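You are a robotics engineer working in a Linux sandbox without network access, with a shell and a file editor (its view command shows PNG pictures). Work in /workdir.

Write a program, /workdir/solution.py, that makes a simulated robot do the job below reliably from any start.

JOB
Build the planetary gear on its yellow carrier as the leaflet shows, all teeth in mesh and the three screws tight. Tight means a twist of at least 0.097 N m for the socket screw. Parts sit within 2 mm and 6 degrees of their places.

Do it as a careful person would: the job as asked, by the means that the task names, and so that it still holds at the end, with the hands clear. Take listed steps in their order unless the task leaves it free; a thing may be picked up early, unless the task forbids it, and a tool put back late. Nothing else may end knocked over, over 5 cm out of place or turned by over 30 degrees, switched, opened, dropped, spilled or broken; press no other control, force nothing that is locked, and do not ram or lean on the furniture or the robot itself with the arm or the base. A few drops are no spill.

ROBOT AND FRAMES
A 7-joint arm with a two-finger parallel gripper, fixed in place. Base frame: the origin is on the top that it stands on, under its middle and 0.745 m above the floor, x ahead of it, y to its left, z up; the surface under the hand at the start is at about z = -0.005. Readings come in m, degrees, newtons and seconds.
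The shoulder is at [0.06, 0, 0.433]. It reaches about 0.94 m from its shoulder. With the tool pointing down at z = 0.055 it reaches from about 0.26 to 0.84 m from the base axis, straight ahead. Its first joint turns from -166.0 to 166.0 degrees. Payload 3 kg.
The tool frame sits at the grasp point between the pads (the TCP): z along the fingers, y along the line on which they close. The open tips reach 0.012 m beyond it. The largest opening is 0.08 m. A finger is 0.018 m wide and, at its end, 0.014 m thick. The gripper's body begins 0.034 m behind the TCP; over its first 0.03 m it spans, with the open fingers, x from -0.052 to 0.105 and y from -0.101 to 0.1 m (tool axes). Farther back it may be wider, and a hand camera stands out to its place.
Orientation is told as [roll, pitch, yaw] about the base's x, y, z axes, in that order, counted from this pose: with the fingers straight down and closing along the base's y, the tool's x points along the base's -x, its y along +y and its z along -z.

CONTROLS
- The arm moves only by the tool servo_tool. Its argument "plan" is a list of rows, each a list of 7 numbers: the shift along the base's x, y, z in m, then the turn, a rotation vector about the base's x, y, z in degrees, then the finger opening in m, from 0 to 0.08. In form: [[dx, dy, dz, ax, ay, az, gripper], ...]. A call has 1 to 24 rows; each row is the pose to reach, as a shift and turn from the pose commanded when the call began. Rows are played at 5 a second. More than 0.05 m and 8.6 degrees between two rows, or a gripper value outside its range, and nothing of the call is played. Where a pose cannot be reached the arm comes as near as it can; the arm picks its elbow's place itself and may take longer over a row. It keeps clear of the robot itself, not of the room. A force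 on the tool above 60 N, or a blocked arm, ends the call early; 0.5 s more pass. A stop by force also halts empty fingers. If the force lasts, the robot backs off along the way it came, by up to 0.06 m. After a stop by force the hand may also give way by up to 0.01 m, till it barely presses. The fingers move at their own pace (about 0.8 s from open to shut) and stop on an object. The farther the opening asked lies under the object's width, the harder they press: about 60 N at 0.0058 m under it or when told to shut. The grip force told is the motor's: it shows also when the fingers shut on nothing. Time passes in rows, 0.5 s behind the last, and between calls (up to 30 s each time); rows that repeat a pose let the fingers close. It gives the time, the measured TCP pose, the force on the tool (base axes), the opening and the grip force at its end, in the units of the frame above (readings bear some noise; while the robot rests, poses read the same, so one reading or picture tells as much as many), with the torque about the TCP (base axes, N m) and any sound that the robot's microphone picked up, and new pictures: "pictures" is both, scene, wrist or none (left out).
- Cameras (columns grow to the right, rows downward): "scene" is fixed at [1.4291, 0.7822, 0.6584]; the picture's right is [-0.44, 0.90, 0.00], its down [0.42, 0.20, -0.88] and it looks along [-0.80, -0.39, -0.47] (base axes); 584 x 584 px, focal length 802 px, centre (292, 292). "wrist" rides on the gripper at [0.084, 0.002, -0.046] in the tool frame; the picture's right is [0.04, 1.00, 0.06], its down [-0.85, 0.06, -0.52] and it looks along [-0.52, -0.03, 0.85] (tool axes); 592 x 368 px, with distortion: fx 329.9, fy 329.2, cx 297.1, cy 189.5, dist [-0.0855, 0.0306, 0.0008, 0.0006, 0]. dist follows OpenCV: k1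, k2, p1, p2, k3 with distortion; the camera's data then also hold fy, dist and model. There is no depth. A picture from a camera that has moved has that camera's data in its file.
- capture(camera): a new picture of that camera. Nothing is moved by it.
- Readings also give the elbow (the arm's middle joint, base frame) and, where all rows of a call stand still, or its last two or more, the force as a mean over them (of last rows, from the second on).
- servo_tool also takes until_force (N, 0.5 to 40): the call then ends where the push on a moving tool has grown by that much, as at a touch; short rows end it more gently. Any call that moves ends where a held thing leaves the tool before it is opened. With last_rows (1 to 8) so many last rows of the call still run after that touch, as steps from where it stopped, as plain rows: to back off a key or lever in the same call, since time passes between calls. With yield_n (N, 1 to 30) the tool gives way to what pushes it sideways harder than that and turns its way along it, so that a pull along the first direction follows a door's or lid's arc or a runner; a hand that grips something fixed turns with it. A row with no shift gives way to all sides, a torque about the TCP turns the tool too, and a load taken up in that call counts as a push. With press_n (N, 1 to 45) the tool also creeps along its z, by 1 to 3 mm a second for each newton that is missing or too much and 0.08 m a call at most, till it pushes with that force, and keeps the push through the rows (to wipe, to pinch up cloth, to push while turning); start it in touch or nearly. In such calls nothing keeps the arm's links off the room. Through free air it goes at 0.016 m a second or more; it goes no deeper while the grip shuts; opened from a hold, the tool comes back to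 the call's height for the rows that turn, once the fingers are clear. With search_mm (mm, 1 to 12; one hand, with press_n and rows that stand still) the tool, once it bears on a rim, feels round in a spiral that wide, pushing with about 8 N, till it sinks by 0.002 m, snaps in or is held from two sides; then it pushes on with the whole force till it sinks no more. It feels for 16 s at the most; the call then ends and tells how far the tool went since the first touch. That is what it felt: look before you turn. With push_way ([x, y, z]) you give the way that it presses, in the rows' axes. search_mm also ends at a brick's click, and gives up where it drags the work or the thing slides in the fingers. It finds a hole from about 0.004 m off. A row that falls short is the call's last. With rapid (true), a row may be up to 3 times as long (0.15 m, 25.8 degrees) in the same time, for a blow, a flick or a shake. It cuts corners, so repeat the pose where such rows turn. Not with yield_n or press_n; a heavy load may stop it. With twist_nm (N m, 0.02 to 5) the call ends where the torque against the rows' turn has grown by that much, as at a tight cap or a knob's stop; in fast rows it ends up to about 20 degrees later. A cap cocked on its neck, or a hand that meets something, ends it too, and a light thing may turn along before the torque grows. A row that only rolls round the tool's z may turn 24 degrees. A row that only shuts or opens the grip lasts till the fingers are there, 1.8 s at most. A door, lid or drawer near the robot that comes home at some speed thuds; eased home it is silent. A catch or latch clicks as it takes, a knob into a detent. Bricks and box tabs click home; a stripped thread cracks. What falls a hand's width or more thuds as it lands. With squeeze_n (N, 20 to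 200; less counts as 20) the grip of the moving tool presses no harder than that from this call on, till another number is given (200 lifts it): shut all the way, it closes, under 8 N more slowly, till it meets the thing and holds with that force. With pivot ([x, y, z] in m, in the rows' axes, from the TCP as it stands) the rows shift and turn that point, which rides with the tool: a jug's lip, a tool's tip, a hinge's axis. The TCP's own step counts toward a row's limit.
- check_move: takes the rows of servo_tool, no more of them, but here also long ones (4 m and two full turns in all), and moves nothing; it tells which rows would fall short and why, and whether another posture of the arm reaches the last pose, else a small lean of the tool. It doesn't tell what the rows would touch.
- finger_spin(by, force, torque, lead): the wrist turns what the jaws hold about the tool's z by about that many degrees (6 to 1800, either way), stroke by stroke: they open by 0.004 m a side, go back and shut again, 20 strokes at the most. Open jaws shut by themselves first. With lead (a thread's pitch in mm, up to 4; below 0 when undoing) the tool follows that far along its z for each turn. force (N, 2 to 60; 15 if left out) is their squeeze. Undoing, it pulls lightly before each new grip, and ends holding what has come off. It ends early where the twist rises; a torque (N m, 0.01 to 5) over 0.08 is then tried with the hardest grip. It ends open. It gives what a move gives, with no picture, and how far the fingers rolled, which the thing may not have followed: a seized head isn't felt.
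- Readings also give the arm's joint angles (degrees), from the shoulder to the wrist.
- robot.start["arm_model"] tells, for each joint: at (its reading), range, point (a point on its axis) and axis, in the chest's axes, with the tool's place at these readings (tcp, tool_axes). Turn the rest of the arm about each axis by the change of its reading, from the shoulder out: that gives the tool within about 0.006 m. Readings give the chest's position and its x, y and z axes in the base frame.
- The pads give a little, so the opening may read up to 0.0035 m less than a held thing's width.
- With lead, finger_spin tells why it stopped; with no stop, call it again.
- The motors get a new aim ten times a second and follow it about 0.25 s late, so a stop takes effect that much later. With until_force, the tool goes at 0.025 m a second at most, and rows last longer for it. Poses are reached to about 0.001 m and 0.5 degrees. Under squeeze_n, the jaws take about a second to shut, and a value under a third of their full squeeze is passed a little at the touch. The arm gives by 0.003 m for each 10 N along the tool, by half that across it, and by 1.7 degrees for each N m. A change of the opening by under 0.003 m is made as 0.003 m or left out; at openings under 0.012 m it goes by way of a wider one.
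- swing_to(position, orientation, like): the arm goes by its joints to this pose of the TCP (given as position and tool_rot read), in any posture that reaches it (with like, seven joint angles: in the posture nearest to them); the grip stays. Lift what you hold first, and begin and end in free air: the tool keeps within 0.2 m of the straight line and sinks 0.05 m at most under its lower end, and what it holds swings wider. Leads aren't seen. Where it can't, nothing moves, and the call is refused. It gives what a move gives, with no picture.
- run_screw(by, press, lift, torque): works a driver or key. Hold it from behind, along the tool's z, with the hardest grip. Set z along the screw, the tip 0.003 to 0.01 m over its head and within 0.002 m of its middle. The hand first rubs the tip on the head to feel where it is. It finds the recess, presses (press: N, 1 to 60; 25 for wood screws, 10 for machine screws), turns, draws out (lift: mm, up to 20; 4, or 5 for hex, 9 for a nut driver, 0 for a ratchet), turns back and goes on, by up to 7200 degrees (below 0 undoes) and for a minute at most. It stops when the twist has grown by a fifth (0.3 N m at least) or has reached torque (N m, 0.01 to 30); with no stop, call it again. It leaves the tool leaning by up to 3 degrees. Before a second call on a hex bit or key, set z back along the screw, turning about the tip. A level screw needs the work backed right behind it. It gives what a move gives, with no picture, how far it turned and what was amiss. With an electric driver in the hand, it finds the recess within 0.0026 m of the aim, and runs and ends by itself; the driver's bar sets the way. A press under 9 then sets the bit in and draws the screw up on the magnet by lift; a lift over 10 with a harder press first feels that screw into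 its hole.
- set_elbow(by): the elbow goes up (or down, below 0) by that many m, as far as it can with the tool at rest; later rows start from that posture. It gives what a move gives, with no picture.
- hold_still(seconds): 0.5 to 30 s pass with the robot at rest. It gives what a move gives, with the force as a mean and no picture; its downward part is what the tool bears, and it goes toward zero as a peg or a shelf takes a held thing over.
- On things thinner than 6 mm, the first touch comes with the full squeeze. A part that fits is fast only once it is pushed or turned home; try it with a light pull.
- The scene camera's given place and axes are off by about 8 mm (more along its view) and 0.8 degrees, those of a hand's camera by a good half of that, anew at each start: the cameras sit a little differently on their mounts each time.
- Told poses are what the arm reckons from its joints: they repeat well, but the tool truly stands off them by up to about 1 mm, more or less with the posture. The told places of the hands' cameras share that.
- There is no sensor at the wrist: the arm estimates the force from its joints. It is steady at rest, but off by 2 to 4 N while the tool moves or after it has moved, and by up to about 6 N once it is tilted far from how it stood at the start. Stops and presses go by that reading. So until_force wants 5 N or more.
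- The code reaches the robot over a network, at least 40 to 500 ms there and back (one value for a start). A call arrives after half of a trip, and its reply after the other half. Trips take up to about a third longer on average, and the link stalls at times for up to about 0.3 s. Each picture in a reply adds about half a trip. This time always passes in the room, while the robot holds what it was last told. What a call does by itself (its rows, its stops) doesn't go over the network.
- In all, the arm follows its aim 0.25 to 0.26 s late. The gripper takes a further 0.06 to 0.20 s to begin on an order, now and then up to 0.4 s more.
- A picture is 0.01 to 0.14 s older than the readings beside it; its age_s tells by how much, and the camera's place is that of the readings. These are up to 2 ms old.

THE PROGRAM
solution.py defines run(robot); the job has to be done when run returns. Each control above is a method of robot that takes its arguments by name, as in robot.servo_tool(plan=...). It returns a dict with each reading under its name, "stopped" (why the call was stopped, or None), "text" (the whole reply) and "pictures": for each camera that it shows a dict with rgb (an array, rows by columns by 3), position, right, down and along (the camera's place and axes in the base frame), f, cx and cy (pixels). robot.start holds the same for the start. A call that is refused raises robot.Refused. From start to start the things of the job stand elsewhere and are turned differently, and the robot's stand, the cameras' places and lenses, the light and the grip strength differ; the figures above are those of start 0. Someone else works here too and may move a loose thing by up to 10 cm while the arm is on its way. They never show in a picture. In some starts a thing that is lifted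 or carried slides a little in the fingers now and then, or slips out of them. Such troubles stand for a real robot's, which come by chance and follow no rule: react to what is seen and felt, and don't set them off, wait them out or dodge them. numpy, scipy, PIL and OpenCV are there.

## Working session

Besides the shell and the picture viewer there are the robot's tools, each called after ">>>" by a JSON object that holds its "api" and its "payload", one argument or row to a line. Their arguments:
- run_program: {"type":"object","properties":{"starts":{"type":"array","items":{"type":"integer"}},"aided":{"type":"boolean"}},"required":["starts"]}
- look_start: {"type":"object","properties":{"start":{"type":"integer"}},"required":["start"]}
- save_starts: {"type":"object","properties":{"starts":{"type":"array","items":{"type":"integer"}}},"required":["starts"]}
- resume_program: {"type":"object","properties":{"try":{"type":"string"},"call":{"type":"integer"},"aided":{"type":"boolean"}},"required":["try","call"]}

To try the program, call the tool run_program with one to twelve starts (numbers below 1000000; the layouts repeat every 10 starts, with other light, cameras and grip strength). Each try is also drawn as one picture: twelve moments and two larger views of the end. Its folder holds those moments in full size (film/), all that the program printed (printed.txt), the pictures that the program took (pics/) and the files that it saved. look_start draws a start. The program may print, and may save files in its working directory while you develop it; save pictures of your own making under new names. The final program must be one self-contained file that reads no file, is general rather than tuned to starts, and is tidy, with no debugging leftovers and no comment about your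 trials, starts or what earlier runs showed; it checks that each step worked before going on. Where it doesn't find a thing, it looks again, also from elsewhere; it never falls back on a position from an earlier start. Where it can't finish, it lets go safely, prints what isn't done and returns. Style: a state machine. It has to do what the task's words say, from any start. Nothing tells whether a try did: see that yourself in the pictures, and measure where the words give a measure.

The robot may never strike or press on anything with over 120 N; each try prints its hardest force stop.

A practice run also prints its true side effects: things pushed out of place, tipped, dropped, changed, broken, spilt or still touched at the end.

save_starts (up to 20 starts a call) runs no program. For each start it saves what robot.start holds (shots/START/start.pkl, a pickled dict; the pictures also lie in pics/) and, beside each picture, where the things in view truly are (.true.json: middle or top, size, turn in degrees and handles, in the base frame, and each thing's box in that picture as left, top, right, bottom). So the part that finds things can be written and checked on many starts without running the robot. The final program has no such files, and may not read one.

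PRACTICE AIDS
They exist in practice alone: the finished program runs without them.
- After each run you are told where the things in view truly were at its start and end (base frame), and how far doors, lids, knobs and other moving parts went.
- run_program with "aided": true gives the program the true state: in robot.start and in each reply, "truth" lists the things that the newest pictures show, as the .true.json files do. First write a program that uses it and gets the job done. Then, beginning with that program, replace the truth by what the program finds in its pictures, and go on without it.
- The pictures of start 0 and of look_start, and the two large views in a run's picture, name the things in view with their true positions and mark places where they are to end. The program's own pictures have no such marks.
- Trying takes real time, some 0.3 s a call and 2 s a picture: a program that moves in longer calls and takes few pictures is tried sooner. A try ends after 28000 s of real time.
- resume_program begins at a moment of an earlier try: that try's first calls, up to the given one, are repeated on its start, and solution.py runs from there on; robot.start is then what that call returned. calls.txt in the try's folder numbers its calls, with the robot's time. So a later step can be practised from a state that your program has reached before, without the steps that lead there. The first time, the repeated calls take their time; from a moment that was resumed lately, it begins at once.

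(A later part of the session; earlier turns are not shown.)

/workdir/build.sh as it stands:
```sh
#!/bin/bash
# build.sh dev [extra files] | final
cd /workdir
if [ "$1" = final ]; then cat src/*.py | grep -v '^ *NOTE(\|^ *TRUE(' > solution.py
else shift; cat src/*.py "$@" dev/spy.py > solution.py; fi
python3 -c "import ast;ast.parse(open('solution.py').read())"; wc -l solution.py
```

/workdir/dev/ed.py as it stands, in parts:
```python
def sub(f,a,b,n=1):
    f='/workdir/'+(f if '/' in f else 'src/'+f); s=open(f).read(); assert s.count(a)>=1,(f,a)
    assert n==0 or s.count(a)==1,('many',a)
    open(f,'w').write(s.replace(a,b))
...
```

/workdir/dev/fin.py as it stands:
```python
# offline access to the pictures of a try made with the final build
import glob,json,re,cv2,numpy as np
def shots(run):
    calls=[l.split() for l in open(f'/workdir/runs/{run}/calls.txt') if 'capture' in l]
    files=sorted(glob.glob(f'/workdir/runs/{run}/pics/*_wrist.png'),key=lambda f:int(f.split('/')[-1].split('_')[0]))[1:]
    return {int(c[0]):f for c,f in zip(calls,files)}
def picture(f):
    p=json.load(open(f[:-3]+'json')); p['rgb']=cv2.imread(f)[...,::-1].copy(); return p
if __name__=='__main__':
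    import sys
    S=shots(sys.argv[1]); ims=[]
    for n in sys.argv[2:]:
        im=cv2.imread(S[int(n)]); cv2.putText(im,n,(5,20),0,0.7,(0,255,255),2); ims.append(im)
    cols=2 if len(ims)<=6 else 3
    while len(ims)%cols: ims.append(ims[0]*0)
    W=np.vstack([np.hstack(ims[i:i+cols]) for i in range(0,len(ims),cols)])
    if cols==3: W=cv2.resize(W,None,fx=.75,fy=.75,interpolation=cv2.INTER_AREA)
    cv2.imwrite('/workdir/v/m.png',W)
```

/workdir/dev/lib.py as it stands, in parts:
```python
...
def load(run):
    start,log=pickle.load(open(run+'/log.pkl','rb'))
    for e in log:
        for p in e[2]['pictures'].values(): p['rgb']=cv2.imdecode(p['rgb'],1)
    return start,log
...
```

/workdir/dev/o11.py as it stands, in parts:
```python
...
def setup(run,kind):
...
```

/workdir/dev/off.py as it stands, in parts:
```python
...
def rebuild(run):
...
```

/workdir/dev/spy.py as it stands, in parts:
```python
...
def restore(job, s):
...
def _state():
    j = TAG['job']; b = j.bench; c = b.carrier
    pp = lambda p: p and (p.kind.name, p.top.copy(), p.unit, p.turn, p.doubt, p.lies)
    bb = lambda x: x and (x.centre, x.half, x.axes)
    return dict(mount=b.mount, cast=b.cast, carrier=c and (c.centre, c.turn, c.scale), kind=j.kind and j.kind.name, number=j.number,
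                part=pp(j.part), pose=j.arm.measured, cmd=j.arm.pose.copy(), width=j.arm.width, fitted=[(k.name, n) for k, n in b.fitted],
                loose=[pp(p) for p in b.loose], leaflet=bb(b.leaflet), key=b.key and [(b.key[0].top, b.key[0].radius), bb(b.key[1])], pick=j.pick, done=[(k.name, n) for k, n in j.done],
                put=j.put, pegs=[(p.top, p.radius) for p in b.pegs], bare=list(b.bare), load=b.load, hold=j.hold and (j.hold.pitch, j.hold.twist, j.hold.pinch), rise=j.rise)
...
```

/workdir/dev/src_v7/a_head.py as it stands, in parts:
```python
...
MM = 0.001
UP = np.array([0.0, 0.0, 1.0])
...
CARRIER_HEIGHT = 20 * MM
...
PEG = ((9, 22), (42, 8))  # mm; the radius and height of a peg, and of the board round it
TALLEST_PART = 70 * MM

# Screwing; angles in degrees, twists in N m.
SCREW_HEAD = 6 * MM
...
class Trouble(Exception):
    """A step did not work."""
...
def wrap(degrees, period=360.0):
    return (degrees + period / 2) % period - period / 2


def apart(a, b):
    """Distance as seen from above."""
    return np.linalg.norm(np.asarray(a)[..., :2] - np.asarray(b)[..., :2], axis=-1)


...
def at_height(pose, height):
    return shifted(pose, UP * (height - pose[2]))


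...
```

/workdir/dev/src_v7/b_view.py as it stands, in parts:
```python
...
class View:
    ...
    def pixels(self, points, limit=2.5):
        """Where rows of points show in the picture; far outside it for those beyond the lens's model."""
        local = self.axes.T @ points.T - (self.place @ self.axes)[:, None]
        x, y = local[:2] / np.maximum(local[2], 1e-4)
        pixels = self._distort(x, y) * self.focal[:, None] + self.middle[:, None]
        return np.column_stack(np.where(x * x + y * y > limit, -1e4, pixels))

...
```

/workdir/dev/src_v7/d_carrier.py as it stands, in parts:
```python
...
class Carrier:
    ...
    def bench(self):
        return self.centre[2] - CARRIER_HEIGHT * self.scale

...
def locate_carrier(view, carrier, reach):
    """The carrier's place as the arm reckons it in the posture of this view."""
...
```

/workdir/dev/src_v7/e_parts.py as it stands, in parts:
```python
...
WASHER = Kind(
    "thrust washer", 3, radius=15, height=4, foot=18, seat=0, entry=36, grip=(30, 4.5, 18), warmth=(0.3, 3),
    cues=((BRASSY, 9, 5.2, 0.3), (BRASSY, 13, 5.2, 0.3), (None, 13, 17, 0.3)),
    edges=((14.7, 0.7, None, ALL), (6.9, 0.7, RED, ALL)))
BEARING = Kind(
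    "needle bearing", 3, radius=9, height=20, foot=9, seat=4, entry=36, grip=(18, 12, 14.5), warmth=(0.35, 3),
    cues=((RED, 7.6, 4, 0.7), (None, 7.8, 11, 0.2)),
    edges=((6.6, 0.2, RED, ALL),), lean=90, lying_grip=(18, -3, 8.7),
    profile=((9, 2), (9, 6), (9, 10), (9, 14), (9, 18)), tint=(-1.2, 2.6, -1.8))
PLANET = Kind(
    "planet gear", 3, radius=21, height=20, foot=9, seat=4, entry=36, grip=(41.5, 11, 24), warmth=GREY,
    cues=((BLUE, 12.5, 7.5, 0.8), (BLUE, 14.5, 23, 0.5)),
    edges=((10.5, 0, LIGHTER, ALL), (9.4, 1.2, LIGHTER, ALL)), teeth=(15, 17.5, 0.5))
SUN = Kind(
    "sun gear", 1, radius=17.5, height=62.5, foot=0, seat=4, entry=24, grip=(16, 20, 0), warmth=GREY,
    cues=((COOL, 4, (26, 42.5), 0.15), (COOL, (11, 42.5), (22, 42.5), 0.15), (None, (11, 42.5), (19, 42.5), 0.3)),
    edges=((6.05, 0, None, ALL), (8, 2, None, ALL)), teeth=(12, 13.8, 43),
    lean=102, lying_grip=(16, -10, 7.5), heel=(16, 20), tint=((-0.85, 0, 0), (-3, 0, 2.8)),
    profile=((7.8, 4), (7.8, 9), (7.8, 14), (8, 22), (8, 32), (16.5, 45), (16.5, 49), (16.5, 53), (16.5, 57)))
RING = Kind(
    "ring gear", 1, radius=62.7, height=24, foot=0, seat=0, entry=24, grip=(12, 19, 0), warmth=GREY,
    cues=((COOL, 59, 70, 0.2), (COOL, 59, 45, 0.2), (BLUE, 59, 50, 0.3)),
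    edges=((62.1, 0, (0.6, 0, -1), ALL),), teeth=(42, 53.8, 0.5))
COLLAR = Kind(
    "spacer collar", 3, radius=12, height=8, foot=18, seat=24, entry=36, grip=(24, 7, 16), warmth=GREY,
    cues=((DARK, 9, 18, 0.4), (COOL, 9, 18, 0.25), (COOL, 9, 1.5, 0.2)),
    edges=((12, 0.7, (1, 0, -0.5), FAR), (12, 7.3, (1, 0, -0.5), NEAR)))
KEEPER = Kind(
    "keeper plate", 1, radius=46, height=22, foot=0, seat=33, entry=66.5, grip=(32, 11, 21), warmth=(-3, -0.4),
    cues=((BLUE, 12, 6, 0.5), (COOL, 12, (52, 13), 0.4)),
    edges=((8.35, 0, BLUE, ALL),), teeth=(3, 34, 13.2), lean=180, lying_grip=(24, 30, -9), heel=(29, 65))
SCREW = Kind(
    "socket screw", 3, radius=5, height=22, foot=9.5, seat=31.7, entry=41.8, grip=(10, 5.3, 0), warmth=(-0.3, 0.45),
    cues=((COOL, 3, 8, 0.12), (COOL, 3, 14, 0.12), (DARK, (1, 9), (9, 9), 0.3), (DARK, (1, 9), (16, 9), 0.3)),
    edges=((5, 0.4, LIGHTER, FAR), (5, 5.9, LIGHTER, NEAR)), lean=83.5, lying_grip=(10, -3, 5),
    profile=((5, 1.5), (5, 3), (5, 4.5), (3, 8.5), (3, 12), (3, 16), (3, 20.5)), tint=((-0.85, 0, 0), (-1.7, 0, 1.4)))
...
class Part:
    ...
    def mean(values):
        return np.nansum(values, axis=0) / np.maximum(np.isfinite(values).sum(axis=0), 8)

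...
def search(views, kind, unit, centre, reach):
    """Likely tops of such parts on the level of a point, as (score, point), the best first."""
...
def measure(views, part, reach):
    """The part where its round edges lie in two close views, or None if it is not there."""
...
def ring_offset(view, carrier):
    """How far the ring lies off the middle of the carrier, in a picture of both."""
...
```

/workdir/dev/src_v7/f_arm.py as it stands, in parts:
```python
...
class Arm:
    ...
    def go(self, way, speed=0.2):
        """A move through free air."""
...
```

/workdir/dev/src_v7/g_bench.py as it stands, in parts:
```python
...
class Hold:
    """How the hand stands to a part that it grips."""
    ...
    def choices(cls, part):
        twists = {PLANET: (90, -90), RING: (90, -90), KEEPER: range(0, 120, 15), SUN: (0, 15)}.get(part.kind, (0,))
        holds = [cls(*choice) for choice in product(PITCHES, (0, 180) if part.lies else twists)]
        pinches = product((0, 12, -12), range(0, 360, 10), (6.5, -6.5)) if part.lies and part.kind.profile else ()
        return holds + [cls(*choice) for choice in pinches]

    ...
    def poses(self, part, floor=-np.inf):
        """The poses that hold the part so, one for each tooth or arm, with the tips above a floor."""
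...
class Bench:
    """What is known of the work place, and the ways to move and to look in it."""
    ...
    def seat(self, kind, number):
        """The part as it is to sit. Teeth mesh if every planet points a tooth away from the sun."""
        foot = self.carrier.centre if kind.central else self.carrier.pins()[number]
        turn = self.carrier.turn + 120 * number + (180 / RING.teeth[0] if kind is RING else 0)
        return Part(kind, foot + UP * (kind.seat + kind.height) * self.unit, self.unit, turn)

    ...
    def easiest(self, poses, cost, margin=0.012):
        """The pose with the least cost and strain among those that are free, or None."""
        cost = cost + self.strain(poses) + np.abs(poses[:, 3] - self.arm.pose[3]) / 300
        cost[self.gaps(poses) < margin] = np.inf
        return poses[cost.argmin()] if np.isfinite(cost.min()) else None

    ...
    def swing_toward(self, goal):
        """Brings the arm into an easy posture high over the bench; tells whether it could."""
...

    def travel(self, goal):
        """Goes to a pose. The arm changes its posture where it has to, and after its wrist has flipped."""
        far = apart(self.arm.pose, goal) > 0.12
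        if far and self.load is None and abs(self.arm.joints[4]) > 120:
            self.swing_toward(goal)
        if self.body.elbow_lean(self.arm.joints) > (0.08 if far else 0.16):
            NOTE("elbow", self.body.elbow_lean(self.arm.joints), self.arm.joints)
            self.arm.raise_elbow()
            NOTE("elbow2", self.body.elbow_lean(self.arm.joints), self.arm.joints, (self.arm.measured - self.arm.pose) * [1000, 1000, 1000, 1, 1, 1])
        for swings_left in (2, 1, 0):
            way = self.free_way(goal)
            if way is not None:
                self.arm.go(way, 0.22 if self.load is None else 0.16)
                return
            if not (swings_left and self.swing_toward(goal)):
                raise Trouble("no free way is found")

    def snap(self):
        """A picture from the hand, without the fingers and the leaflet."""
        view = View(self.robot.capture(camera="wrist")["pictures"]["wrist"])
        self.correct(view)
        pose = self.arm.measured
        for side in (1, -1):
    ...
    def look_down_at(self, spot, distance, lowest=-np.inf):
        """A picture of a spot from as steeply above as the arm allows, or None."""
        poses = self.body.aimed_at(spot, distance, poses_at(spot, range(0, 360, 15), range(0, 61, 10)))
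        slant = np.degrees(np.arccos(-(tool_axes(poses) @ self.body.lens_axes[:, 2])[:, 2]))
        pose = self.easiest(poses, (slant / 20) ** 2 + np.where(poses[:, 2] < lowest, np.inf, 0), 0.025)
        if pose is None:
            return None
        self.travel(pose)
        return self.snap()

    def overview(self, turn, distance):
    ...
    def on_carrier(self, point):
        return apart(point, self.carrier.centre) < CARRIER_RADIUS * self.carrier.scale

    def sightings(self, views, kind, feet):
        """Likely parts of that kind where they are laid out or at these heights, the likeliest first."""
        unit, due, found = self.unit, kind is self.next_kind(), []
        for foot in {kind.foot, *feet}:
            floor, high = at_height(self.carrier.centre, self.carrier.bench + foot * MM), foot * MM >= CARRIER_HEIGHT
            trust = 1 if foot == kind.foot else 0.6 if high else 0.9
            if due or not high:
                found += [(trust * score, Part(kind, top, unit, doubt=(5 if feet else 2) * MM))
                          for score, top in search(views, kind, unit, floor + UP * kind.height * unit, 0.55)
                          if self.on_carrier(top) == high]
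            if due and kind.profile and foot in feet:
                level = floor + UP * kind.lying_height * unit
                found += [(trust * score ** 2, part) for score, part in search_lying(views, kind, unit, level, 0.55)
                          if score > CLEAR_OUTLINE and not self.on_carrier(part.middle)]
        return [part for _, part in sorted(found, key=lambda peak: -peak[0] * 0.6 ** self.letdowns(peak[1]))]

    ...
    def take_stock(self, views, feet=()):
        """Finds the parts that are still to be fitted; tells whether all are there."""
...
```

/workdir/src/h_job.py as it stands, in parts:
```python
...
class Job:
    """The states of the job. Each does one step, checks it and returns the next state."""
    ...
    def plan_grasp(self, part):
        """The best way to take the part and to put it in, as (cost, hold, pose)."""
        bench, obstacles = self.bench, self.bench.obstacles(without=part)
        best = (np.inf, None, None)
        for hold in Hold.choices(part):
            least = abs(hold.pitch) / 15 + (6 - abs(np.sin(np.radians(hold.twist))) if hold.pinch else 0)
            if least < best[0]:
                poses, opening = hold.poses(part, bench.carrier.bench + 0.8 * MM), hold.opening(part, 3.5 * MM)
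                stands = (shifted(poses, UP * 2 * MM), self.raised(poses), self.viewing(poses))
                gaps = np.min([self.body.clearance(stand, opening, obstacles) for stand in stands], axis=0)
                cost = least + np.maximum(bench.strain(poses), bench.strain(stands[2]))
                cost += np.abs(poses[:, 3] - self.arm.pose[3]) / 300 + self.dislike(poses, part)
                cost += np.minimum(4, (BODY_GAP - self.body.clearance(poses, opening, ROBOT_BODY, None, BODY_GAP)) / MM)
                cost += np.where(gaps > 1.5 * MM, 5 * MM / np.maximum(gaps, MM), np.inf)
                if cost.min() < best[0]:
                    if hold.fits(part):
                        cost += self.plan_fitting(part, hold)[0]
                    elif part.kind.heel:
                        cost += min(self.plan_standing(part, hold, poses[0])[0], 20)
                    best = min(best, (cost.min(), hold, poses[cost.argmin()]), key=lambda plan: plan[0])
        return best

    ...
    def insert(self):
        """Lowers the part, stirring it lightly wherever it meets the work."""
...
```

View /workdir/v/m.png

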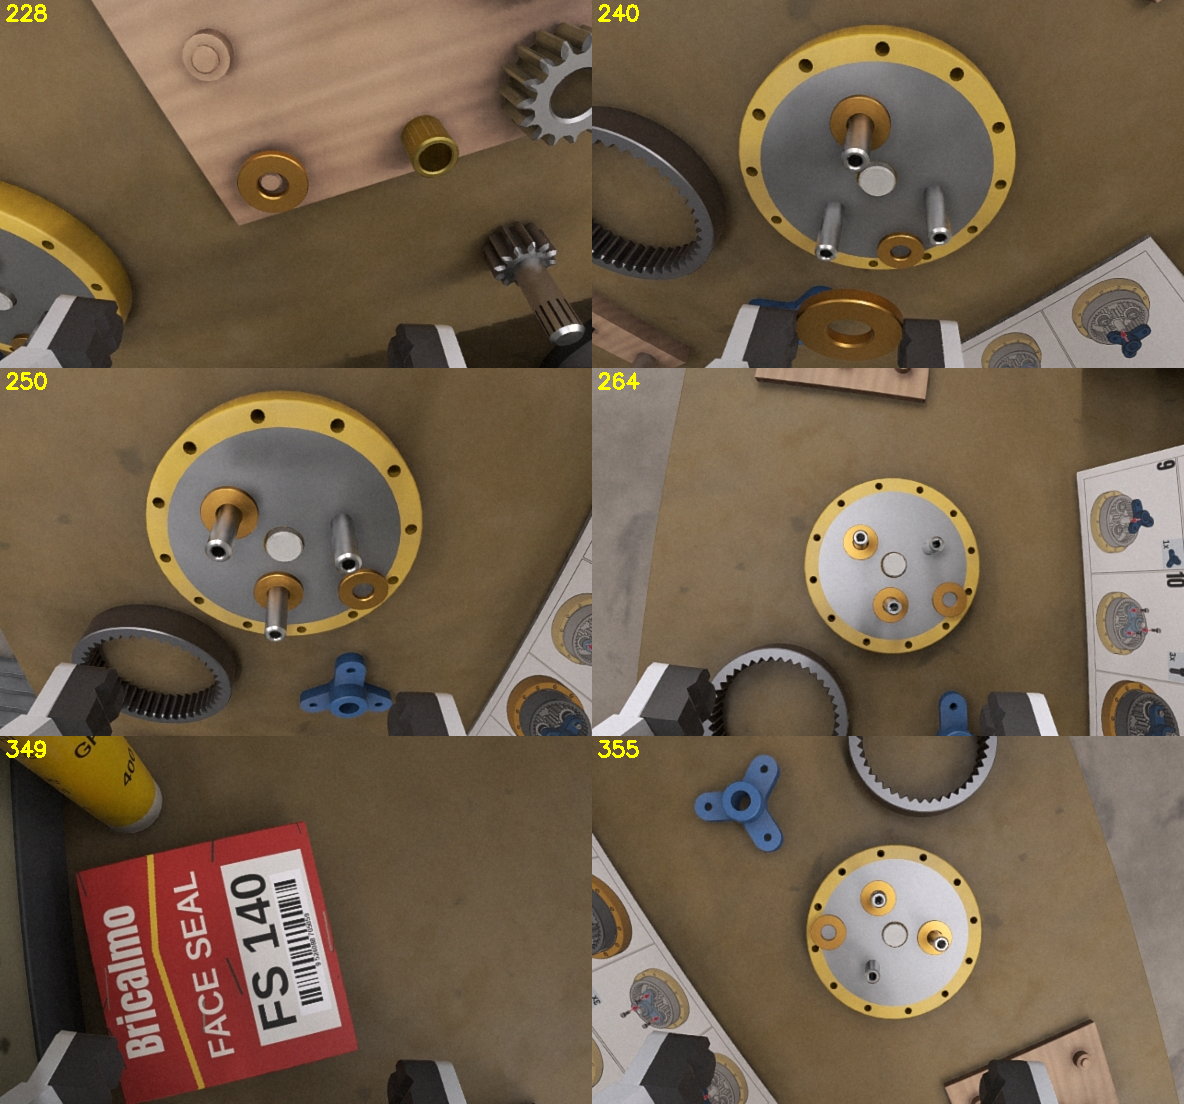

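```bash
cd /workdir/dev && grep -n "feet" src_v[345]/h_job.py | cut -c1-170; cat > o12.py <<'E'
from o11 import *
lib.NOTE=lambda *a:None
j,K,view,pose=setup('068_start122',WASHER); b=j.bench
b.fitted+=[(WASHER,0),(WASHER,1)]
for name,ks in (('overview',[k for k in K if 301<=k<=318]),('+first',[k for k in K if 298<=k<=318]),('+close',[k for k in K if 298<=k<=349])):
    vs=[view(k) for k in ks]; u=b.unit; t=time.time()
    for foot in (0,9,18,20,22,44):
        floor=at_height(b.carrier.centre,b.carrier.bench+foot*MM)
        r=[(round(float(s),2),tuple((p[:2]*1000).round().astype(int).tolist())) for s,p in search(vs,WASHER,u,floor+UP*4*u,0.55) if b.on_carrier(p)==(foot>=20)]
        print(name,foot,r[:5])
    print(time.time()-t)
E
python3 o12.py
```

```text
src_v3/h_job.py:79:        for turn, distance, feet in ((30, 0.3, ()), (0, 0.36, (0,)), (15, 0.16, (0, 9))):
src_v3/h_job.py:80:            if feet or not views:
src_v3/h_job.py:82:            feet = (0, 9) if self.setbacks else feet
src_v3/h_job.py:83:            bench.take_stock(views, feet)
src_v3/h_job.py:90:            complete = bench.take_stock(views, feet)
src_v4/h_job.py:80:        for turn, distance, feet in ((30, 0.3, ()), (0, 0.36, (0,)), (15, 0.16, (0, 9, 22, 44))):
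src_v4/h_job.py:81:            if feet or not views:
src_v4/h_job.py:83:            feet = (0, 9) if self.setbacks else feet
src_v4/h_job.py:84:            bench.take_stock(views, feet)
src_v4/h_job.py:91:            complete = bench.take_stock(views, feet)
src_v5/h_job.py:80:        for turn, distance, feet in ((30, 0.3, ()), (0, 0.36, (0,)), (15, 0.16, (0, 9, 22, 44))):
src_v5/h_job.py:81:            if feet or not views:
src_v5/h_job.py:83:            feet = (0, 9) if self.setbacks else feet
src_v5/h_job.py:84:            bench.take_stock(views, feet)
src_v5/h_job.py:91:            complete = bench.take_stock(views, feet)
overview 0 [(0.42, (303, 167)), (0.39, (419, 48)), (0.34, (359, 48)), (0.34, (421, 156)), (0.34, (393, 177))]
overview 9 [(0.44, (393, 178)), (0.41, (425, 155)), (0.38, (304, 168)), (0.37, (421, 53)), (0.36, (303, 56))]
overview 18 [(0.43, (423, 153)), (0.42, (390, 177)), (0.4, (304, 166)), (0.33, (339, 613)), (0.32, (425, 57))]
overview 20 [(0.9, (254, 457)), (0.58, (306, 466)), (0.43, (338, 413))]
overview 22 [(0.89, (254, 458)), (0.58, (306, 468)), (0.45, (336, 416))]
overview 44 [(0.59, (305, 483)), (0.44, (334, 433)), (0.4, (256, 475))]
7.8170459270477295
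+first 0 [(0.43, (303, 166)), (0.39, (419, 48)), (0.38, (201, 141)), (0.34, (359, 48)), (0.34, (421, 156))]
+first 9 [(0.44, (393, 178)), (0.41, (425, 155)), (0.37, (303, 168)), (0.37, (421, 53)), (0.36, (303, 56))]
+first 18 [(0.43, (423, 153)), (0.42, (390, 177)), (0.4, (304, 166)), (0.33, (339, 613)), (0.32, (425, 57))]
+first 20 [(0.93, (253, 458)), (0.9, (306, 467)), (0.87, (338, 415))]
+first 22 [(0.92, (254, 458)), (0.9, (306, 467)), (0.88, (338, 415))]
+first 44 [(0.77, (306, 467)), (0.76, (336, 417)), (0.61, (258, 458))]
9.021302223205566
+close 0 [(0.54, (298, 170)), (0.52, (-192, 933)), (0.49, (-241, 903)), (0.47, (-239, 878)), (0.44, (391, 178))]
+close 9 [(0.6, (300, 168)), (0.51, (391, 180)), (0.51, (-237, 903)), (0.48, (-244, 842)), (0.47, (-181, 873))]
+close 18 [(0.59, (304, 167)), (0.58, (-244, 868)), (0.53, (390, 178)), (0.51, (423, 155)), (0.49, (-239, 843))]
+close 20 [(0.96, (254, 458)), (0.83, (306, 467)), (0.82, (338, 415))]
+close 22 [(0.95, (254, 458)), (0.83, (306, 467)), (0.81, (338, 415))]
+close 44 [(0.51, (335, 418)), (0.5, (306, 467)), (0.33, (258, 458))]
18.8792884349823
```

```bash
cd /workdir/dev && cat > o13.py <<'E'
from o11 import *
lib.NOTE=lambda *a:None
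cases=[('065_start110',SUN,0,441,478),('065_start111',BEARING,0,239,290),('065_start111',COLLAR,0,602,650),('065_start112',WASHER,1,168,215),('065_start112',PLANET,2,525,567),('065_start114',COLLAR,0,564,595),('065_start119',RING,0,460,500),('060_start108',KEEPER,0,700,740)]
for run,kind,n,a,z in cases[int(sys.argv[1])::2]:
    j,K,view,pose=setup(run,kind); b=j.bench; b.fitted+=[(kind,m) for m in range(n)]
    vs=[view(k) for k in K if a<k<=z]; u=b.unit; out=[]
    seated=[b.seat(kind,m) for m in range(n)]
    for foot in sorted({kind.foot,0,9,20,44}):
        floor=at_height(b.carrier.centre,b.carrier.bench+foot*MM)
        r=[round(float(s),2) for s,p in search(vs,kind,u,floor+UP*kind.height*u,0.55 if foot<20 else 0.12) if b.on_carrier(p)==(foot>=20) and all(apart(p,q.top)>1.3*kind.radius*u for q in seated)]
        out.append((foot,r[:4]))
    print(run,kind.name,out,flush=True)
E
(python3 o13.py 0 > /tmp/a1 2>&1 &); python3 o13.py 1 >/tmp/a2 2>&1; python3 - <<'E'
from off import *
for run in ('068_start127',):
    L=[l.split() for l in open(f'../runs/{run}/calls.txt') if l[0].isdigit()]
    s='';out=[]
    for l in L:
        if l[3]=='capture':
            if len(s)>3: out.append(s+l[0])
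            s=''
        else: s+={'servo_tool':'m','check_move':'?','swing_to':'S','set_elbow':'E'}[l[3]]
    print(run,' '.join(out))
E
cat /tmp/a1 /tmp/a2
```

```text
068_start127 ?m?m5 m?mmmmm?m88 ?mmmmmm?m98 m?mmm?mm?m109 m?mmmmmm?m123 ?mmmmmm?m133 m?mmmm?mm?m145 m?mmmmmm?m159 ?mmmmmm?m169 m?mmm?mm?m180 m?mmmmmm?m194 ?mmmmmm?m204 m?mmm?mm?m215 m?mmmmm?m228 ?mmmmmm?m238 m?mmm?mm?m249 m?mmmmm?m262 ?mmmmmm?m272 m?mmm?mm?m283 m?mmmmm?m296 ?mmmmmm?m306 m?mmm?mm?m317 m?mmmmmm?m331 ?mmmmmm?m341 m?mmm?mm?m352 m?mmmmmm?m366 ?mmmmmm?m376 m?mmm?mm?m387 m?mmmmmm?m401 ?mmmmmm?m411 m?mmm?mm?m422 m?mmmmm?m435 ?mmmmmm?m445 m?mmmm?m454 m?mmmmmm?m468 ?mmmmmmm?m479 m?mmmm?mmmm?mmm?m497 ?mmmm?m505 ?mmmm?m513 m?mmmmm?m530 ?mmmmmm?m540 m?mmm?mm?m551 m?mmmmm?m564 ?mmmmmm?m574 m?mmm?mm?m585 m?mmmmm?m598 ?mmmmmm?m608 m?mmm?mm?m619 m?mmmmmm?m633 ?mmmmmm?m646 m?mmmmm?m656 m?mmmmm?m669 ?mmmmmm?m679 m?mmmmmmmmmmmmmmmmmmmmmmmmmmmmmmmmmm716 mmmmm752 mmmmm758 mmmmm764 ?mm?m770 m?mmmmm?m783 ?mmmmmm?m793 m?mmmmmmmmmmmmmmmmmmmmmmmmmmmmmmmmmm830 mmmmm858 ?mm???????????????mS?m881 m?mmmmm?m894 ?mmmmmm?m904 m?mmmmmmmmmmmmmmmmmmmmmmmmmmmmmmmmmmm942 mmmmm964
065_start110 sun gear [(0, [0.87, 0.69, 0.62, 0.56]), (9, [0.86, 0.62, 0.56, 0.44]), (20, [0.35, 0.27, 0.23, 0.21]), (44, [0.26, 0.22, 0.22])]
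065_start111 spacer collar [(0, [0.92, 0.89, 0.75]), (9, [0.95, 0.94, 0.88]), (18, [0.98, 0.96, 0.86]), (20, []), (44, [])]
065_start112 planet gear [(0, [0.91]), (9, [0.9]), (20, []), (44, [])]
065_start119 ring gear [(0, [0.82]), (9, [0.59]), (20, []), (44, [])]
065_start111 needle bearing [(0, [0.9, 0.87, 0.77, 0.53]), (9, [0.97, 0.96, 0.91, 0.47]), (20, [0.37, 0.36]), (44, [0.38, 0.33, 0.33])]
065_start112 thrust washer [(0, [0.79, 0.67, 0.47, 0.43]), (9, [0.95, 0.9, 0.49, 0.44]), (18, [0.97, 0.96, 0.54, 0.47]), (20, []), (44, [])]
065_start114 spacer collar [(0, [0.8, 0.5]), (9, [0.86, 0.41]), (18, [0.85, 0.4]), (20, []), (44, [])]
060_start108 keeper plate [(0, [0.98]), (9, [0.8]), (20, []), (44, [])]
```

```bash
cd /workdir && python3 - <<'E'
import sys; sys.path.insert(0,'dev')
from ed import *
sub('a_head.py','''TALLEST_PART = 70 * MM
''','''TALLEST_PART = 70 * MM
LEDGES = (0, 9, 20, 44)  # mm; where a lost part may lie: the bench, a board, the carrier and its gears
''')
sub('h_job.py','''(15, 0.16, (0, 9, 22, 44))):''','''(15, 0.16, LEDGES)):''')
sub('h_job.py','''feet = (0, 9) if self.setbacks else feet''','''feet = LEDGES if self.setbacks else feet''')
sub('g_bench.py','''            floor, high = at_height(self.carrier.centre, self.carrier.bench + foot * MM), foot * MM >= CARRIER_HEIGHT
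            trust = 1 if foot == kind.foot else 0.6 if high else 0.9
            if due or not high:
                found += [(trust * score, Part(kind, top, unit, doubt=(5 if feet else 2) * MM))
                          for score, top in search(views, kind, unit, floor + UP * kind.height * unit, 0.55)
                          if self.on_carrier(top) == high]
            if due and kind.profile and foot in feet:
''','''            floor, high = at_height(self.carrier.centre, self.carrier.bench + foot * MM), foot in LEDGES[2:]
            trust = 1 if foot == kind.foot else 0.8 if high else 0.9
            if not high or due and kind is not SCREW:
                tops = search(views, kind, unit, floor + UP * kind.height * unit, 0.12 if high else 0.55)
                found += [(trust * score, Part(kind, top, unit, doubt=(5 if feet else 2) * MM))
                          for score, top in tops if self.on_carrier(top) == high]
            if due and kind.profile and foot in feet and not high:
''')
sub('g_bench.py','''    def travel(self, goal):
        """Goes to a pose. The arm changes its posture where it has to, and after its wrist has flipped."""
''','''    def gets_to(self, goal):
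        """Goes to a pose if there is a way. The arm changes its posture where it has to or its wrist has flipped."""
''')
sub('g_bench.py','''                self.arm.go(way, 0.22 if self.load is None else 0.16)
                return
            if not (swings_left and self.swing_toward(goal)):
                raise Trouble("no free way is found")
''','''                self.arm.go(way, 0.22 if self.load is None else 0.16)
                return True
            if not (swings_left and self.swing_toward(goal)):
                break
        return False

    def travel(self, goal):
        if not self.gets_to(goal):
            raise Trouble("no free way is found")
''')
sub('g_bench.py','''        pose = self.easiest(poses, (slant / 20) ** 2 + np.where(poses[:, 2] < lowest, np.inf, 0), 0.025)
        if pose is None:
            return None
        self.travel(pose)
        return self.snap()
''','''        cost = (slant / 20) ** 2 + np.where(poses[:, 2] < lowest, np.inf, 0)
        for _ in range(3):
            pose = self.easiest(poses, cost, 0.025)
            if pose is None:
                break
            if self.gets_to(pose):
                return self.snap()
            cost[np.abs(wrap(poses[:, 3] - pose[3])) < 40] = np.inf
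        return None
''')
sub('h_job.py','''        best = (np.inf, None, None)
        for hold in Hold.choices(part):''','''        floor = (bench.carrier.centre[2] if bench.on_carrier(part.top) else bench.carrier.bench) + 0.8 * MM
        best = (np.inf, None, None)
        for hold in Hold.choices(part):''')
sub('h_job.py','hold.poses(part, bench.carrier.bench + 0.8 * MM)','hold.poses(part, floor)')
E
cd dev; cat > o12.py <<'E'
from o11 import *
j,K,view,pose=setup('068_start122',WASHER); b=j.bench
b.fitted+=[(WASHER,0),(WASHER,1)]; j.number=2; b.loose=[]
j.done=set(b.fitted); lib.TAG['job']=j; j.arm.pose=pose(264)
pickle.dump({'122':(lib._state(),j.robot.start,'find_carrier_again')},open('res3.pkl','wb'))
t=time.time(); print(b.take_stock([view(k) for k in K if 301<=k<=318],LEDGES),time.time()-t)
p=next(p for p in b.loose if p.kind is WASHER)
f=measure([view(264),view(250)],p,7*MM); print(f and f.top); p.top=f.top
print(j.plan_grasp(p))
E
python3 o12.py | cut -c1-200; python3 fin.py 068_start127 633 636 646 656 ; sed -n 636,657p ../runs/068_start127/calls.txt | tr '\n' ';'
```

```text
stock ring gear [0.4001 0.5796 0.0154] 
stock keeper plate [0.2339 0.5933 0.0133] 
stock planet gear [0.3114 0.1121 0.0203] 
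stock planet gear [0.4364 0.1071 0.0203] 
stock planet gear [0.3689 0.1108 0.0203] 
stock spacer collar [0.3664 0.0508 0.0169] 
stock spacer collar [0.3089 0.0521 0.0169] 
stock spacer collar [0.4239 0.0496 0.0169] 
stock socket screw [0.4264 0.7521 0.0228] 
stock socket screw [0.3564 0.7583 0.0228] 
stock socket screw [0.3901 0.7558 0.0228] 
stock needle bearing [0.4214 0.1533 0.0203] 
stock needle bearing [0.3901 0.1771 0.0203] 
stock needle bearing [0.3051 0.1671 0.0203] 
stock thrust washer [0.2539 0.4571 0.0148] 
stock sun gear [0.2039 0.1321 0.0551] 
True 18.20017385482788
measure thrust washer [0.2538 0.4571 0.0162] moved [-0.0774  0.0532  1.4845] alike 0.96 support 1.01 0.0 1.0 
[0.2538 0.4571 0.0162]
(2.8905282107025423, Hold(pitch=0, twist=0, pinch=0.0), array([ 0.2538,  0.4571,  0.0241, 90.    ,  0.    ,  0.    ]))
636 1019.2 s capture;637 1019.5 s check_move;638 1021.7 s servo_tool;639 1024.3 s servo_tool;640 1026.0 s servo_tool;641 1030.0 s servo_tool;642 1031.2 s servo_tool;643 1033.3 s servo_tool;644 1033.5 s check_move;645 1037.5 s servo_tool;646 1037.7 s capture;647 1039.6 s servo_tool;648 1039.8 s check_move;649 1041.0 s servo_tool;650 1045.4 s servo_tool;651 1046.6 s servo_tool;652 1048.5 s servo_tool;653 1050.3 s servo_tool;654 1051.8 s check_move;655 1054.9 s servo_tool;656 1055.0 s capture;657 1055.2 s check_move;
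```

View /workdir/v/m.png

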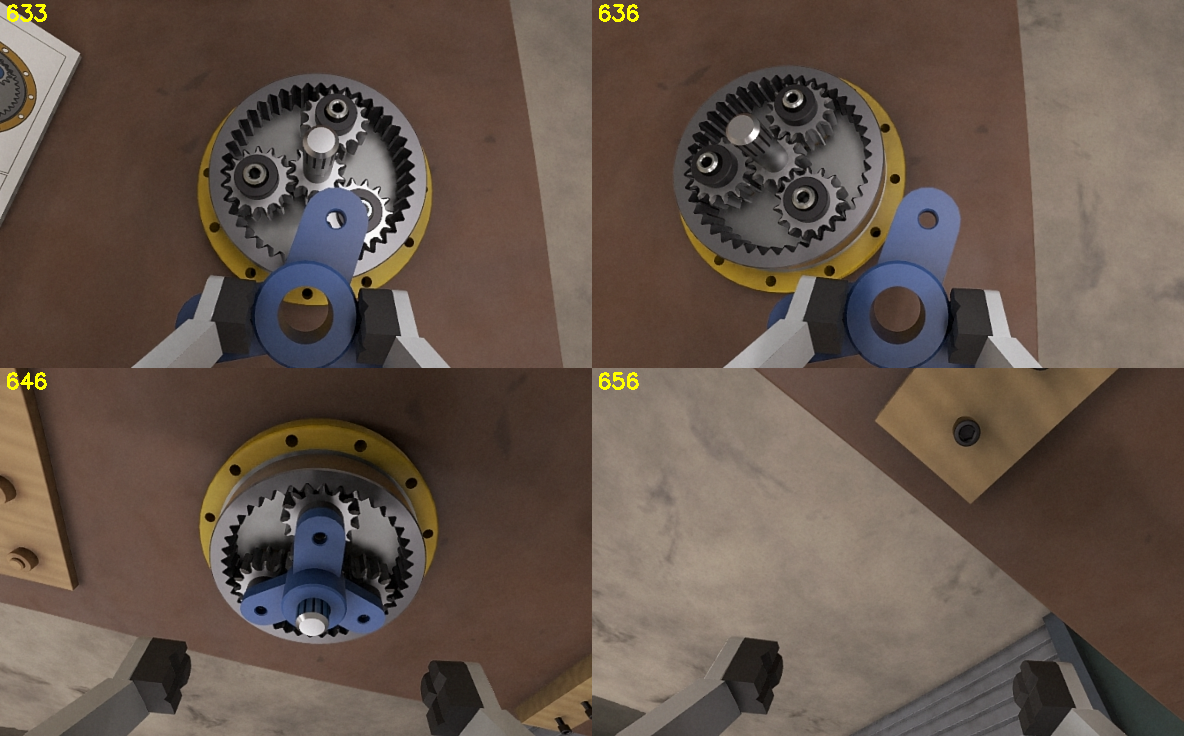

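```bash
cd /workdir && grep -H "passed its limit\|limit" runs/0[3-6]*/notes.txt | cut -c1-150 | tail -30; sed -n 133,146p runs/068_start127/calls.txt | tr '\n' ';'; echo; sed -n 445,455p runs/068_start127/calls.txt | tr '\n' ';'; echo; sed -n 468,498p runs/068_start127/calls.txt | tr '\n' ';'
cat > dev/res4.py <<'E'


import pickle as _p
_ALL = _p.load(open('/workdir/dev/res3.pkl', 'rb'))
_b = Bench.__init__
def _bi(self, robot):
    global _S, _ST, _STATE, _LAST
    _LAST = robot.hold_still(seconds=0.5)
    _S, _ST, _STATE = min(_ALL.values(), key=lambda v: np.linalg.norm(v[0]['cmd'][:3] - _LAST['position']))
    robot.start = _ST
    _b(self, robot)
Bench.__init__ = _bi
def _first(self):
    restore(self, _S)
    j = _LAST["joint angles"]
    self.arm.reading, self.arm.pose, self.arm.opening = _LAST, np.array([0, 0, 0, j[0] + j[2] - j[4] - j[6], 0, 0]), min(_LAST['opening'], 0.08)
    self.arm.pose = self.arm.measured
    self.setbacks = 1
    return getattr(self, _STATE)
Job.find_carrier = _first
_su = Job.succeed
def _next(self):
    _su(self)
    return self.stand_clear
Job.succeed = _next
PATIENCE = 4
E
./build.sh dev dev/res4.py
```

```text
runs/031_start57/notes.txt:200 ! probe stopped in row 16: the force on the tool passed its limit at 60 N (the {}
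runs/031_start57/notes.txt:825 ! probe stopped in row 19: the force on the tool passed its limit at 60 N (the {}
runs/031_start57/notes.txt:826 ! probe stopped in row 3: the force on the tool passed its limit at 60 N (the {}
runs/038_start78/notes.txt:186 ! probe stopped in row 15: the force on the tool passed its limit at 64 N (the {}
133 210.0 s capture;134 211.9 s servo_tool;135 212.1 s check_move;136 213.6 s servo_tool;137 218.2 s servo_tool;138 220.1 s servo_tool;139 221.3 s servo_tool;140 221.5 s check_move;141 222.9 s servo_tool;142 224.9 s servo_tool;143 226.6 s check_move;144 228.9 s servo_tool;145 229.0 s capture;146 229.2 s check_move;
445 704.8 s capture;446 707.0 s servo_tool;447 707.1 s check_move;448 708.4 s servo_tool;449 712.0 s servo_tool;450 713.7 s servo_tool;451 715.5 s servo_tool;452 718.9 s check_move;453 721.2 s servo_tool;454 721.3 s capture;455 721.5 s check_move;
468 749.7 s capture;469 750.0 s check_move;470 751.8 s servo_tool;471 755.0 s servo_tool;472 758.3 s servo_tool;473 759.9 s servo_tool;474 762.4 s servo_tool;475 763.6 s servo_tool;476 766.2 s servo_tool;477 766.4 s check_move;478 768.8 s servo_tool;479 769.0 s capture;480 771.1 s servo_tool;481 771.3 s check_move;482 772.7 s servo_tool;483 776.5 s servo_tool;484 778.1 s servo_tool;485 779.4 s servo_tool;486 779.5 s check_move;487 782.5 s servo_tool;488 786.6 s servo_tool;489 788.2 s servo_tool;490 789.5 s servo_tool;491 789.6 s check_move;492 792.7 s servo_tool;493 796.5 s servo_tool;494 798.1 s servo_tool;495 798.3 s check_move;496 802.5 s servo_tool;497 802.7 s capture;498 803.0 s check_move;2174 solution.py
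```

>>> {"api": "resume_program", "payload": {
  "try": "068_start122",
  "call": 264
}}

```text
start 122: the program ran to its end; ended at 606 s after 111 calls; force stops 0; side effects: none; picture: runs/070_start122/film.png
truly, at the start (base frame, m): thrust washer middle [0.429, 0.231, 0.01], turned 89.0 degrees; thrust washer middle [0.371, 0.233, 0.01], turned -105.0 degrees; thrust washer middle [0.313, 0.233, 0.01], turned 67.0 degrees; needle bearing middle [0.422, 0.153, 0.01], turned -175.0 degrees; needle bearing middle [0.39, 0.176, 0.01], turned 172.0 degrees; needle bearing middle [0.305, 0.166, 0.01], turned 38.0 degrees; planet gear middle [0.436, 0.105, 0.01], turned -90.0 degrees; planet gear middle [0.368, 0.109, 0.01], turned -102.0 degrees; planet gear middle [0.31, 0.111, 0.01], turned -135.0 degrees; spacer collar middle [0.423, 0.046, 0.012], turned 88.0 degrees; spacer collar middle [0.366, 0.048, 0.012], turned 150.0 degrees; spacer collar middle [0.309, 0.05, 0.012], turned -11.0 degrees; thrust button middle [0.232, 0.253, -0.005], turned 111.0 degrees; sun gear middle [0.207, 0.13, 0.023], turned 44.0 degrees; ring gear middle [0.399, 0.577, 0.003], turned 93.0 degrees; keeper plate middle [0.225, 0.595, 0.002], turned 68.0 degrees
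truly, at the end (base frame, m): thrust washer middle [0.338, 0.414, 0.014], turned 125.0 degrees; thrust washer middle [0.277, 0.413, 0.014], turned -136.0 degrees; thrust washer middle [0.306, 0.466, 0.014], turned 53.0 degrees; needle bearing middle [0.422, 0.153, 0.01], turned -175.0 degrees; needle bearing middle [0.39, 0.176, 0.01], turned 172.0 degrees; needle bearing middle [0.305, 0.166, 0.01], turned 38.0 degrees; planet gear middle [0.436, 0.105, 0.01], turned -90.0 degrees; planet gear middle [0.368, 0.109, 0.01], turned -102.0 degrees; planet gear middle [0.31, 0.111, 0.01], turned -135.0 degrees; spacer collar middle [0.423, 0.046, 0.012], turned 88.0 degrees; spacer collar middle [0.366, 0.048, 0.012], turned 150.0 degrees; spacer collar middle [0.309, 0.05, 0.012], turned -11.0 degrees; thrust button middle [0.306, 0.431, 0.011], turned 135.0 degrees; sun gear middle [0.207, 0.13, 0.023], turned 44.0 degrees; ring gear middle [0.399, 0.577, 0.003], turned 93.0 degrees; keeper plate middle [0.225, 0.595, 0.002], turned 68.0 degrees
Not done, because None: 3 x needle bearing not fitted; 3 x planet gear not fitted; 1 x sun gear not fitted; 1 x ring gear not fitted; 3 x spacer collar not fitted; 1 x keeper plate not fitted; 3 x socket screw not tight
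```

```bash
cd /workdir; grep -v "stock \| key \|elbow\|row 1'" runs/070_start122/notes.txt | cut -c1-230 | awk '!/would fall/ || (++n%6==1)' | head -40; cd dev; python3 - <<'E'
from lib import *
import collections
for run in sorted(glob.glob('../runs/059_start*'))+sorted(glob.glob('../runs/038_start*')):
    try: start,log=pickle.load(open(run+'/log.pkl','rb'))
    except Exception as e: continue
    kind=None
    for i,(n,kw,r,st,tag) in enumerate(log,1):
        if n=='capture': kind=tag.get('kind')
        if 'limit' in (r.get('stopped') or ''): print(run[-11:],i,kind,st[1:4],r['stopped'][:170],r['contact_force'])
E
```

```text
4 carrier 0.13 0 (array([-0.1635, 0.3268, -0.0918]), 0.0921)
12 ! gets_to {'would fall short': "row 19 (row 19: the arm would meet the robot's body; short by 0.008 m and 0.0 degrees; another posture of the arm reaches the last pose)"}
18 swing [-55.2 -23.7 160.2 101.5 -32.5 71.2 -59.6] [124.2 -22.15 -2.392 154.1 -35.13 75.38 -40.26] True 0.03 0.03
18 swing [-55.2 -23.7 160.2 101.5 -32.5 71.2 -59.6] [ 97.12 -11.21 0.0046 142.6 0.0136 48.61 -83.01] True 0.03 0.03
21 ! gets_to {'would fall short': "row 10, 11, 12, 13, 14, 15 (row 10: the arm would meet the robot's body; short by 0.007 m and 2.0 degrees; another posture of the arm reaches the last pose)"}
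25 swing [ 94. -11.3 3.1 142.7 0.7 48.4 -83.6] [124.2 -22.15 -2.392 154.1 -35.13 75.38 -40.26] True 0.03 0.03
25 swing [ 94. -11.3 3.1 142.7 0.7 48.4 -83.6] [ 97.12 -11.21 0.0046 142.6 0.0136 48.61 -83.01] True 0.03 0.03
28 ! gets_to {'would fall short': "row 10, 11, 12, 13, 14, 15 (row 10: the arm would meet the robot's body; short by 0.007 m and 2.0 degrees; another posture of the arm reaches the last pose)"}
71 ===== thrust washer 2
71 plan 2.85 Hold(pitch=0, twist=0, pinch=0.0) [ 0.2537 0.4574 0.0241 72. 0. 0. ]
77 measure thrust washer [0.2538 0.4571 0.0161] moved [ 0.1397 -0.2763 1.304] alike 1.0 support 1.03 0.0 1.0 
77 replan 2.835 Hold(pitch=0, twist=0, pinch=0.0) [ 0.2538 0.4571 0.0241 72. 0. 0. ]
83 grasped 28.58 [-0.034 -0.218 0.2246 0. 0.1 0. ]
85 fitting 1.05 [ 0.276 0.4132 0.0238 72.79 0. 0. ] 0.001
88 carrier 0.02 0 (array([0.3175, 0.0279, 0.1313]), 0.007)
93 inserted True [-0.104 0.2043 0.5609 -0.0931 0.2 0.2 ]
98 carrier 0.02 0 (array([ 0.078 , -0.0255, 0.1543]), -0.0121)
103 seat [0.596]
109 cpu 59 274
038_start78 186 thrust washer ['insert', 'feel', 'probe'] stopped in row 15: the force on the tool passed its limit at 64 N (the readings are from after the stop); the commanded pose is now the measured one [0.4, -0.5, -0.2]
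```

```bash
cd /workdir/dev && cat > ro3.py <<'E'
from off import *
import lib,re
lib.NOTE=lambda *a:None
for n in sys.argv[2:]:
    run=f'{sys.argv[1]}_start{n}'
    j,K,view,pose=rebuild(run); b=j.bench; c=b.carrier
    L=[l.split() for l in open(f'../runs/{run}/calls.txt') if l[0].isdigit()]
    T={int(l[0]):float(l[1]) for l in L}; pat={}; s=''
    for l in L:
        if l[3]=='capture': pat[int(l[0])]=s; s=''
        else: s+={'servo_tool':'m','check_move':'?','swing_to':'S','set_elbow':''}[l[3]]
    first=[k for k in K if re.match(r'm(\?+(m?S\?+)*m{3,5}){3}\?',pat[k])][0]
    out=[]; i=K.index(first)
    while True:
        k=K[i]; v=view(k,0.0); c=locate_carrier(v,c,0.13) or c
        out.append('%d:%.1f %s'%(k,np.linalg.norm(ring_offset(v,c))/MM,'' if k==first else [round(T[q]-T[q-1],1) for q in range(K[i-1]+2,k-2)])); i+=1
        if not re.match(r'\?m{4,}\?',pat[K[i]]): break
    late=[]
    for k in K[i:]:
        p=pose(k); v=view(k); d=np.linalg.norm(v.place-c.centre); px=v.pixels(c.centre[None])[0]
        if 0.17<d<0.34 and 120<px[0]<470 and 60<px[1]<300 and abs(p[4])<2:
            f=locate_carrier(v,c,0.04)
            if f: c=f; late.append(ring_offset(v,c)[:2]/MM)
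    print(n,*out,'| later mean %.1f, last %.1f'%(np.linalg.norm(np.mean(late,0)),np.linalg.norm(late[-1])),flush=True)
E
(python3 ro3.py 068 127 120 121 123 > /tmp/a1 2>&1 &); python3 ro3.py 068 124 125 126 128 129 >/tmp/a2 2>&1; cat /tmp/a1 /tmp/a2
```

```text
127 497:1.3  505:1.3 [1.6, 3.3, 1.6, 1.6] 513:1.1 [1.6, 3.3, 1.8, 1.7] | later mean 0.9, last 0.5
120 500:0.4  | later mean 0.5, last 0.9
121 505:1.1  513:0.8 [5.6, 3.4, 1.8, 1.8] | later mean 0.5, last 0.3
123 504:1.4  | later mean 0.5, last 0.6
124 504:0.9  | later mean 1.0, last 1.6
125 518:0.9  | later mean 1.0, last 1.0
126 592:1.0  | later mean 0.4, last 0.5
128 520:1.3  528:0.5 [2.7, 3.2, 1.7, 1.6] | later mean 0.3, last 0.4
129 500:0.4  | later mean 0.7, last 1.0
```

```bash
cd /workdir/dev && python3 - <<'E'
L=[l.split() for l in open('../runs/068_start127/calls.txt') if l[0].isdigit()]
T={int(l[0]):(float(l[1]),l[3]) for l in L}
def show(a,b): print(a,' '.join('%.1f'%(T[q][0]-T[q-1][0]) if T[q][1]=='servo_tool' else T[q][1][:2] for q in range(a+1,b+1)))
for a in (88,123,159,194,228,262,296,331,366,401,435,530,564,598,636,669,783,894): show(a,a+(26 if a>660 else 18))
show(746,770); show(852,862); show(958,970)
E
```

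```text
88 ch 1.4 4.5 1.6 0.8 1.5 2.0 ch 1.4 ca 2.3 ch 1.7 2.5 1.4 ch 1.8 2.1
123 ch 1.5 1.8 1.7 4.0 1.6 1.9 ch 1.5 ca 1.9 ch 1.5 4.6 1.9 1.2 ch 1.4
159 ch 1.6 1.9 1.6 4.1 1.2 1.8 ch 2.2 ca 2.0 ch 1.4 4.7 1.8 ch 1.4 1.8
194 ch 1.5 1.8 1.7 3.8 1.6 2.1 ch 2.1 ca 2.0 ch 1.5 4.8 1.9 ch 1.5 1.8
228 ch 1.6 2.6 1.7 3.6 2.0 2.0 ch 4.0 ca 1.9 ch 1.2 4.5 1.9 ch 1.2 1.9
262 ch 1.6 2.7 1.6 3.6 1.7 2.0 ch 2.4 ca 2.0 ch 1.5 4.6 1.8 ch 1.2 1.9
296 ch 1.4 2.7 1.6 3.8 1.4 2.1 ch 2.3 ca 2.0 ch 1.3 4.3 1.9 ch 1.3 1.8
331 ch 1.6 2.7 1.6 3.6 1.3 2.0 ch 5.1 ca 1.9 ch 1.2 4.5 1.8 ch 1.3 1.8
366 ch 1.4 2.6 1.7 3.6 1.8 2.1 ch 3.0 ca 1.8 ch 1.5 4.5 1.8 ch 1.2 1.7
401 ch 1.4 2.7 1.6 3.6 1.5 2.0 ch 1.2 ca 2.3 ch 1.2 4.6 1.8 ch 1.3 1.8
435 ch 1.8 3.9 1.6 2.9 1.2 2.7 ch 3.6 ca 2.2 ch 1.3 3.6 1.7 1.8 ch 2.3
530 ch 1.3 4.2 1.6 2.3 1.4 2.1 ch 1.3 ca 2.0 ch 1.5 3.0 1.4 ch 1.4 1.9
564 ch 1.6 4.3 1.6 2.2 1.5 2.0 ch 2.2 ca 1.9 ch 1.6 3.2 1.5 ch 1.5 1.8
598 ch 1.4 4.3 1.6 2.3 1.4 2.0 ch 2.2 ca 2.2 ch 1.4 2.9 1.5 ch 1.5 2.2
636 ch 2.2 2.6 1.7 4.0 1.2 2.1 ch 4.0 ca 1.9 ch 1.2 4.4 1.2 1.9 1.8 ch
669 ch 1.3 3.8 1.6 2.2 1.5 1.8 ch 1.2 ca 1.9 ch 1.2 3.0 1.4 1.3 2.4 1.7 1.2 1.4 2.5 6.1 6.7 6.4 6.5 6.7
783 ch 1.7 3.8 1.7 2.2 1.7 2.0 ch 1.4 ca 1.9 ch 1.4 3.0 1.5 1.2 2.3 1.7 1.2 1.6 2.5 7.2 6.7 6.6 6.6 6.7
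894 ch 1.8 3.8 1.7 2.1 1.4 1.8 ch 1.5 ca 2.0 ch 1.5 3.1 1.4 1.2 2.5 1.6 1.2 1.5 2.4 6.4 6.4 6.9 6.6 6.6
746 2.0 2.1 2.8 1.4 1.1 ca 2.1 2.2 2.9 1.6 1.1 ca 2.0 2.1 1.3 1.5 1.6 ca ch 1.5 2.0 ch 2.9 ca
852 2.1 2.3 1.6 1.4 1.7 ca ch 1.4 1.8 ch
958 2.0 2.1 2.9 1.4 1.3 ca ch 1.4 1.9 ch 2.3 1.2
```

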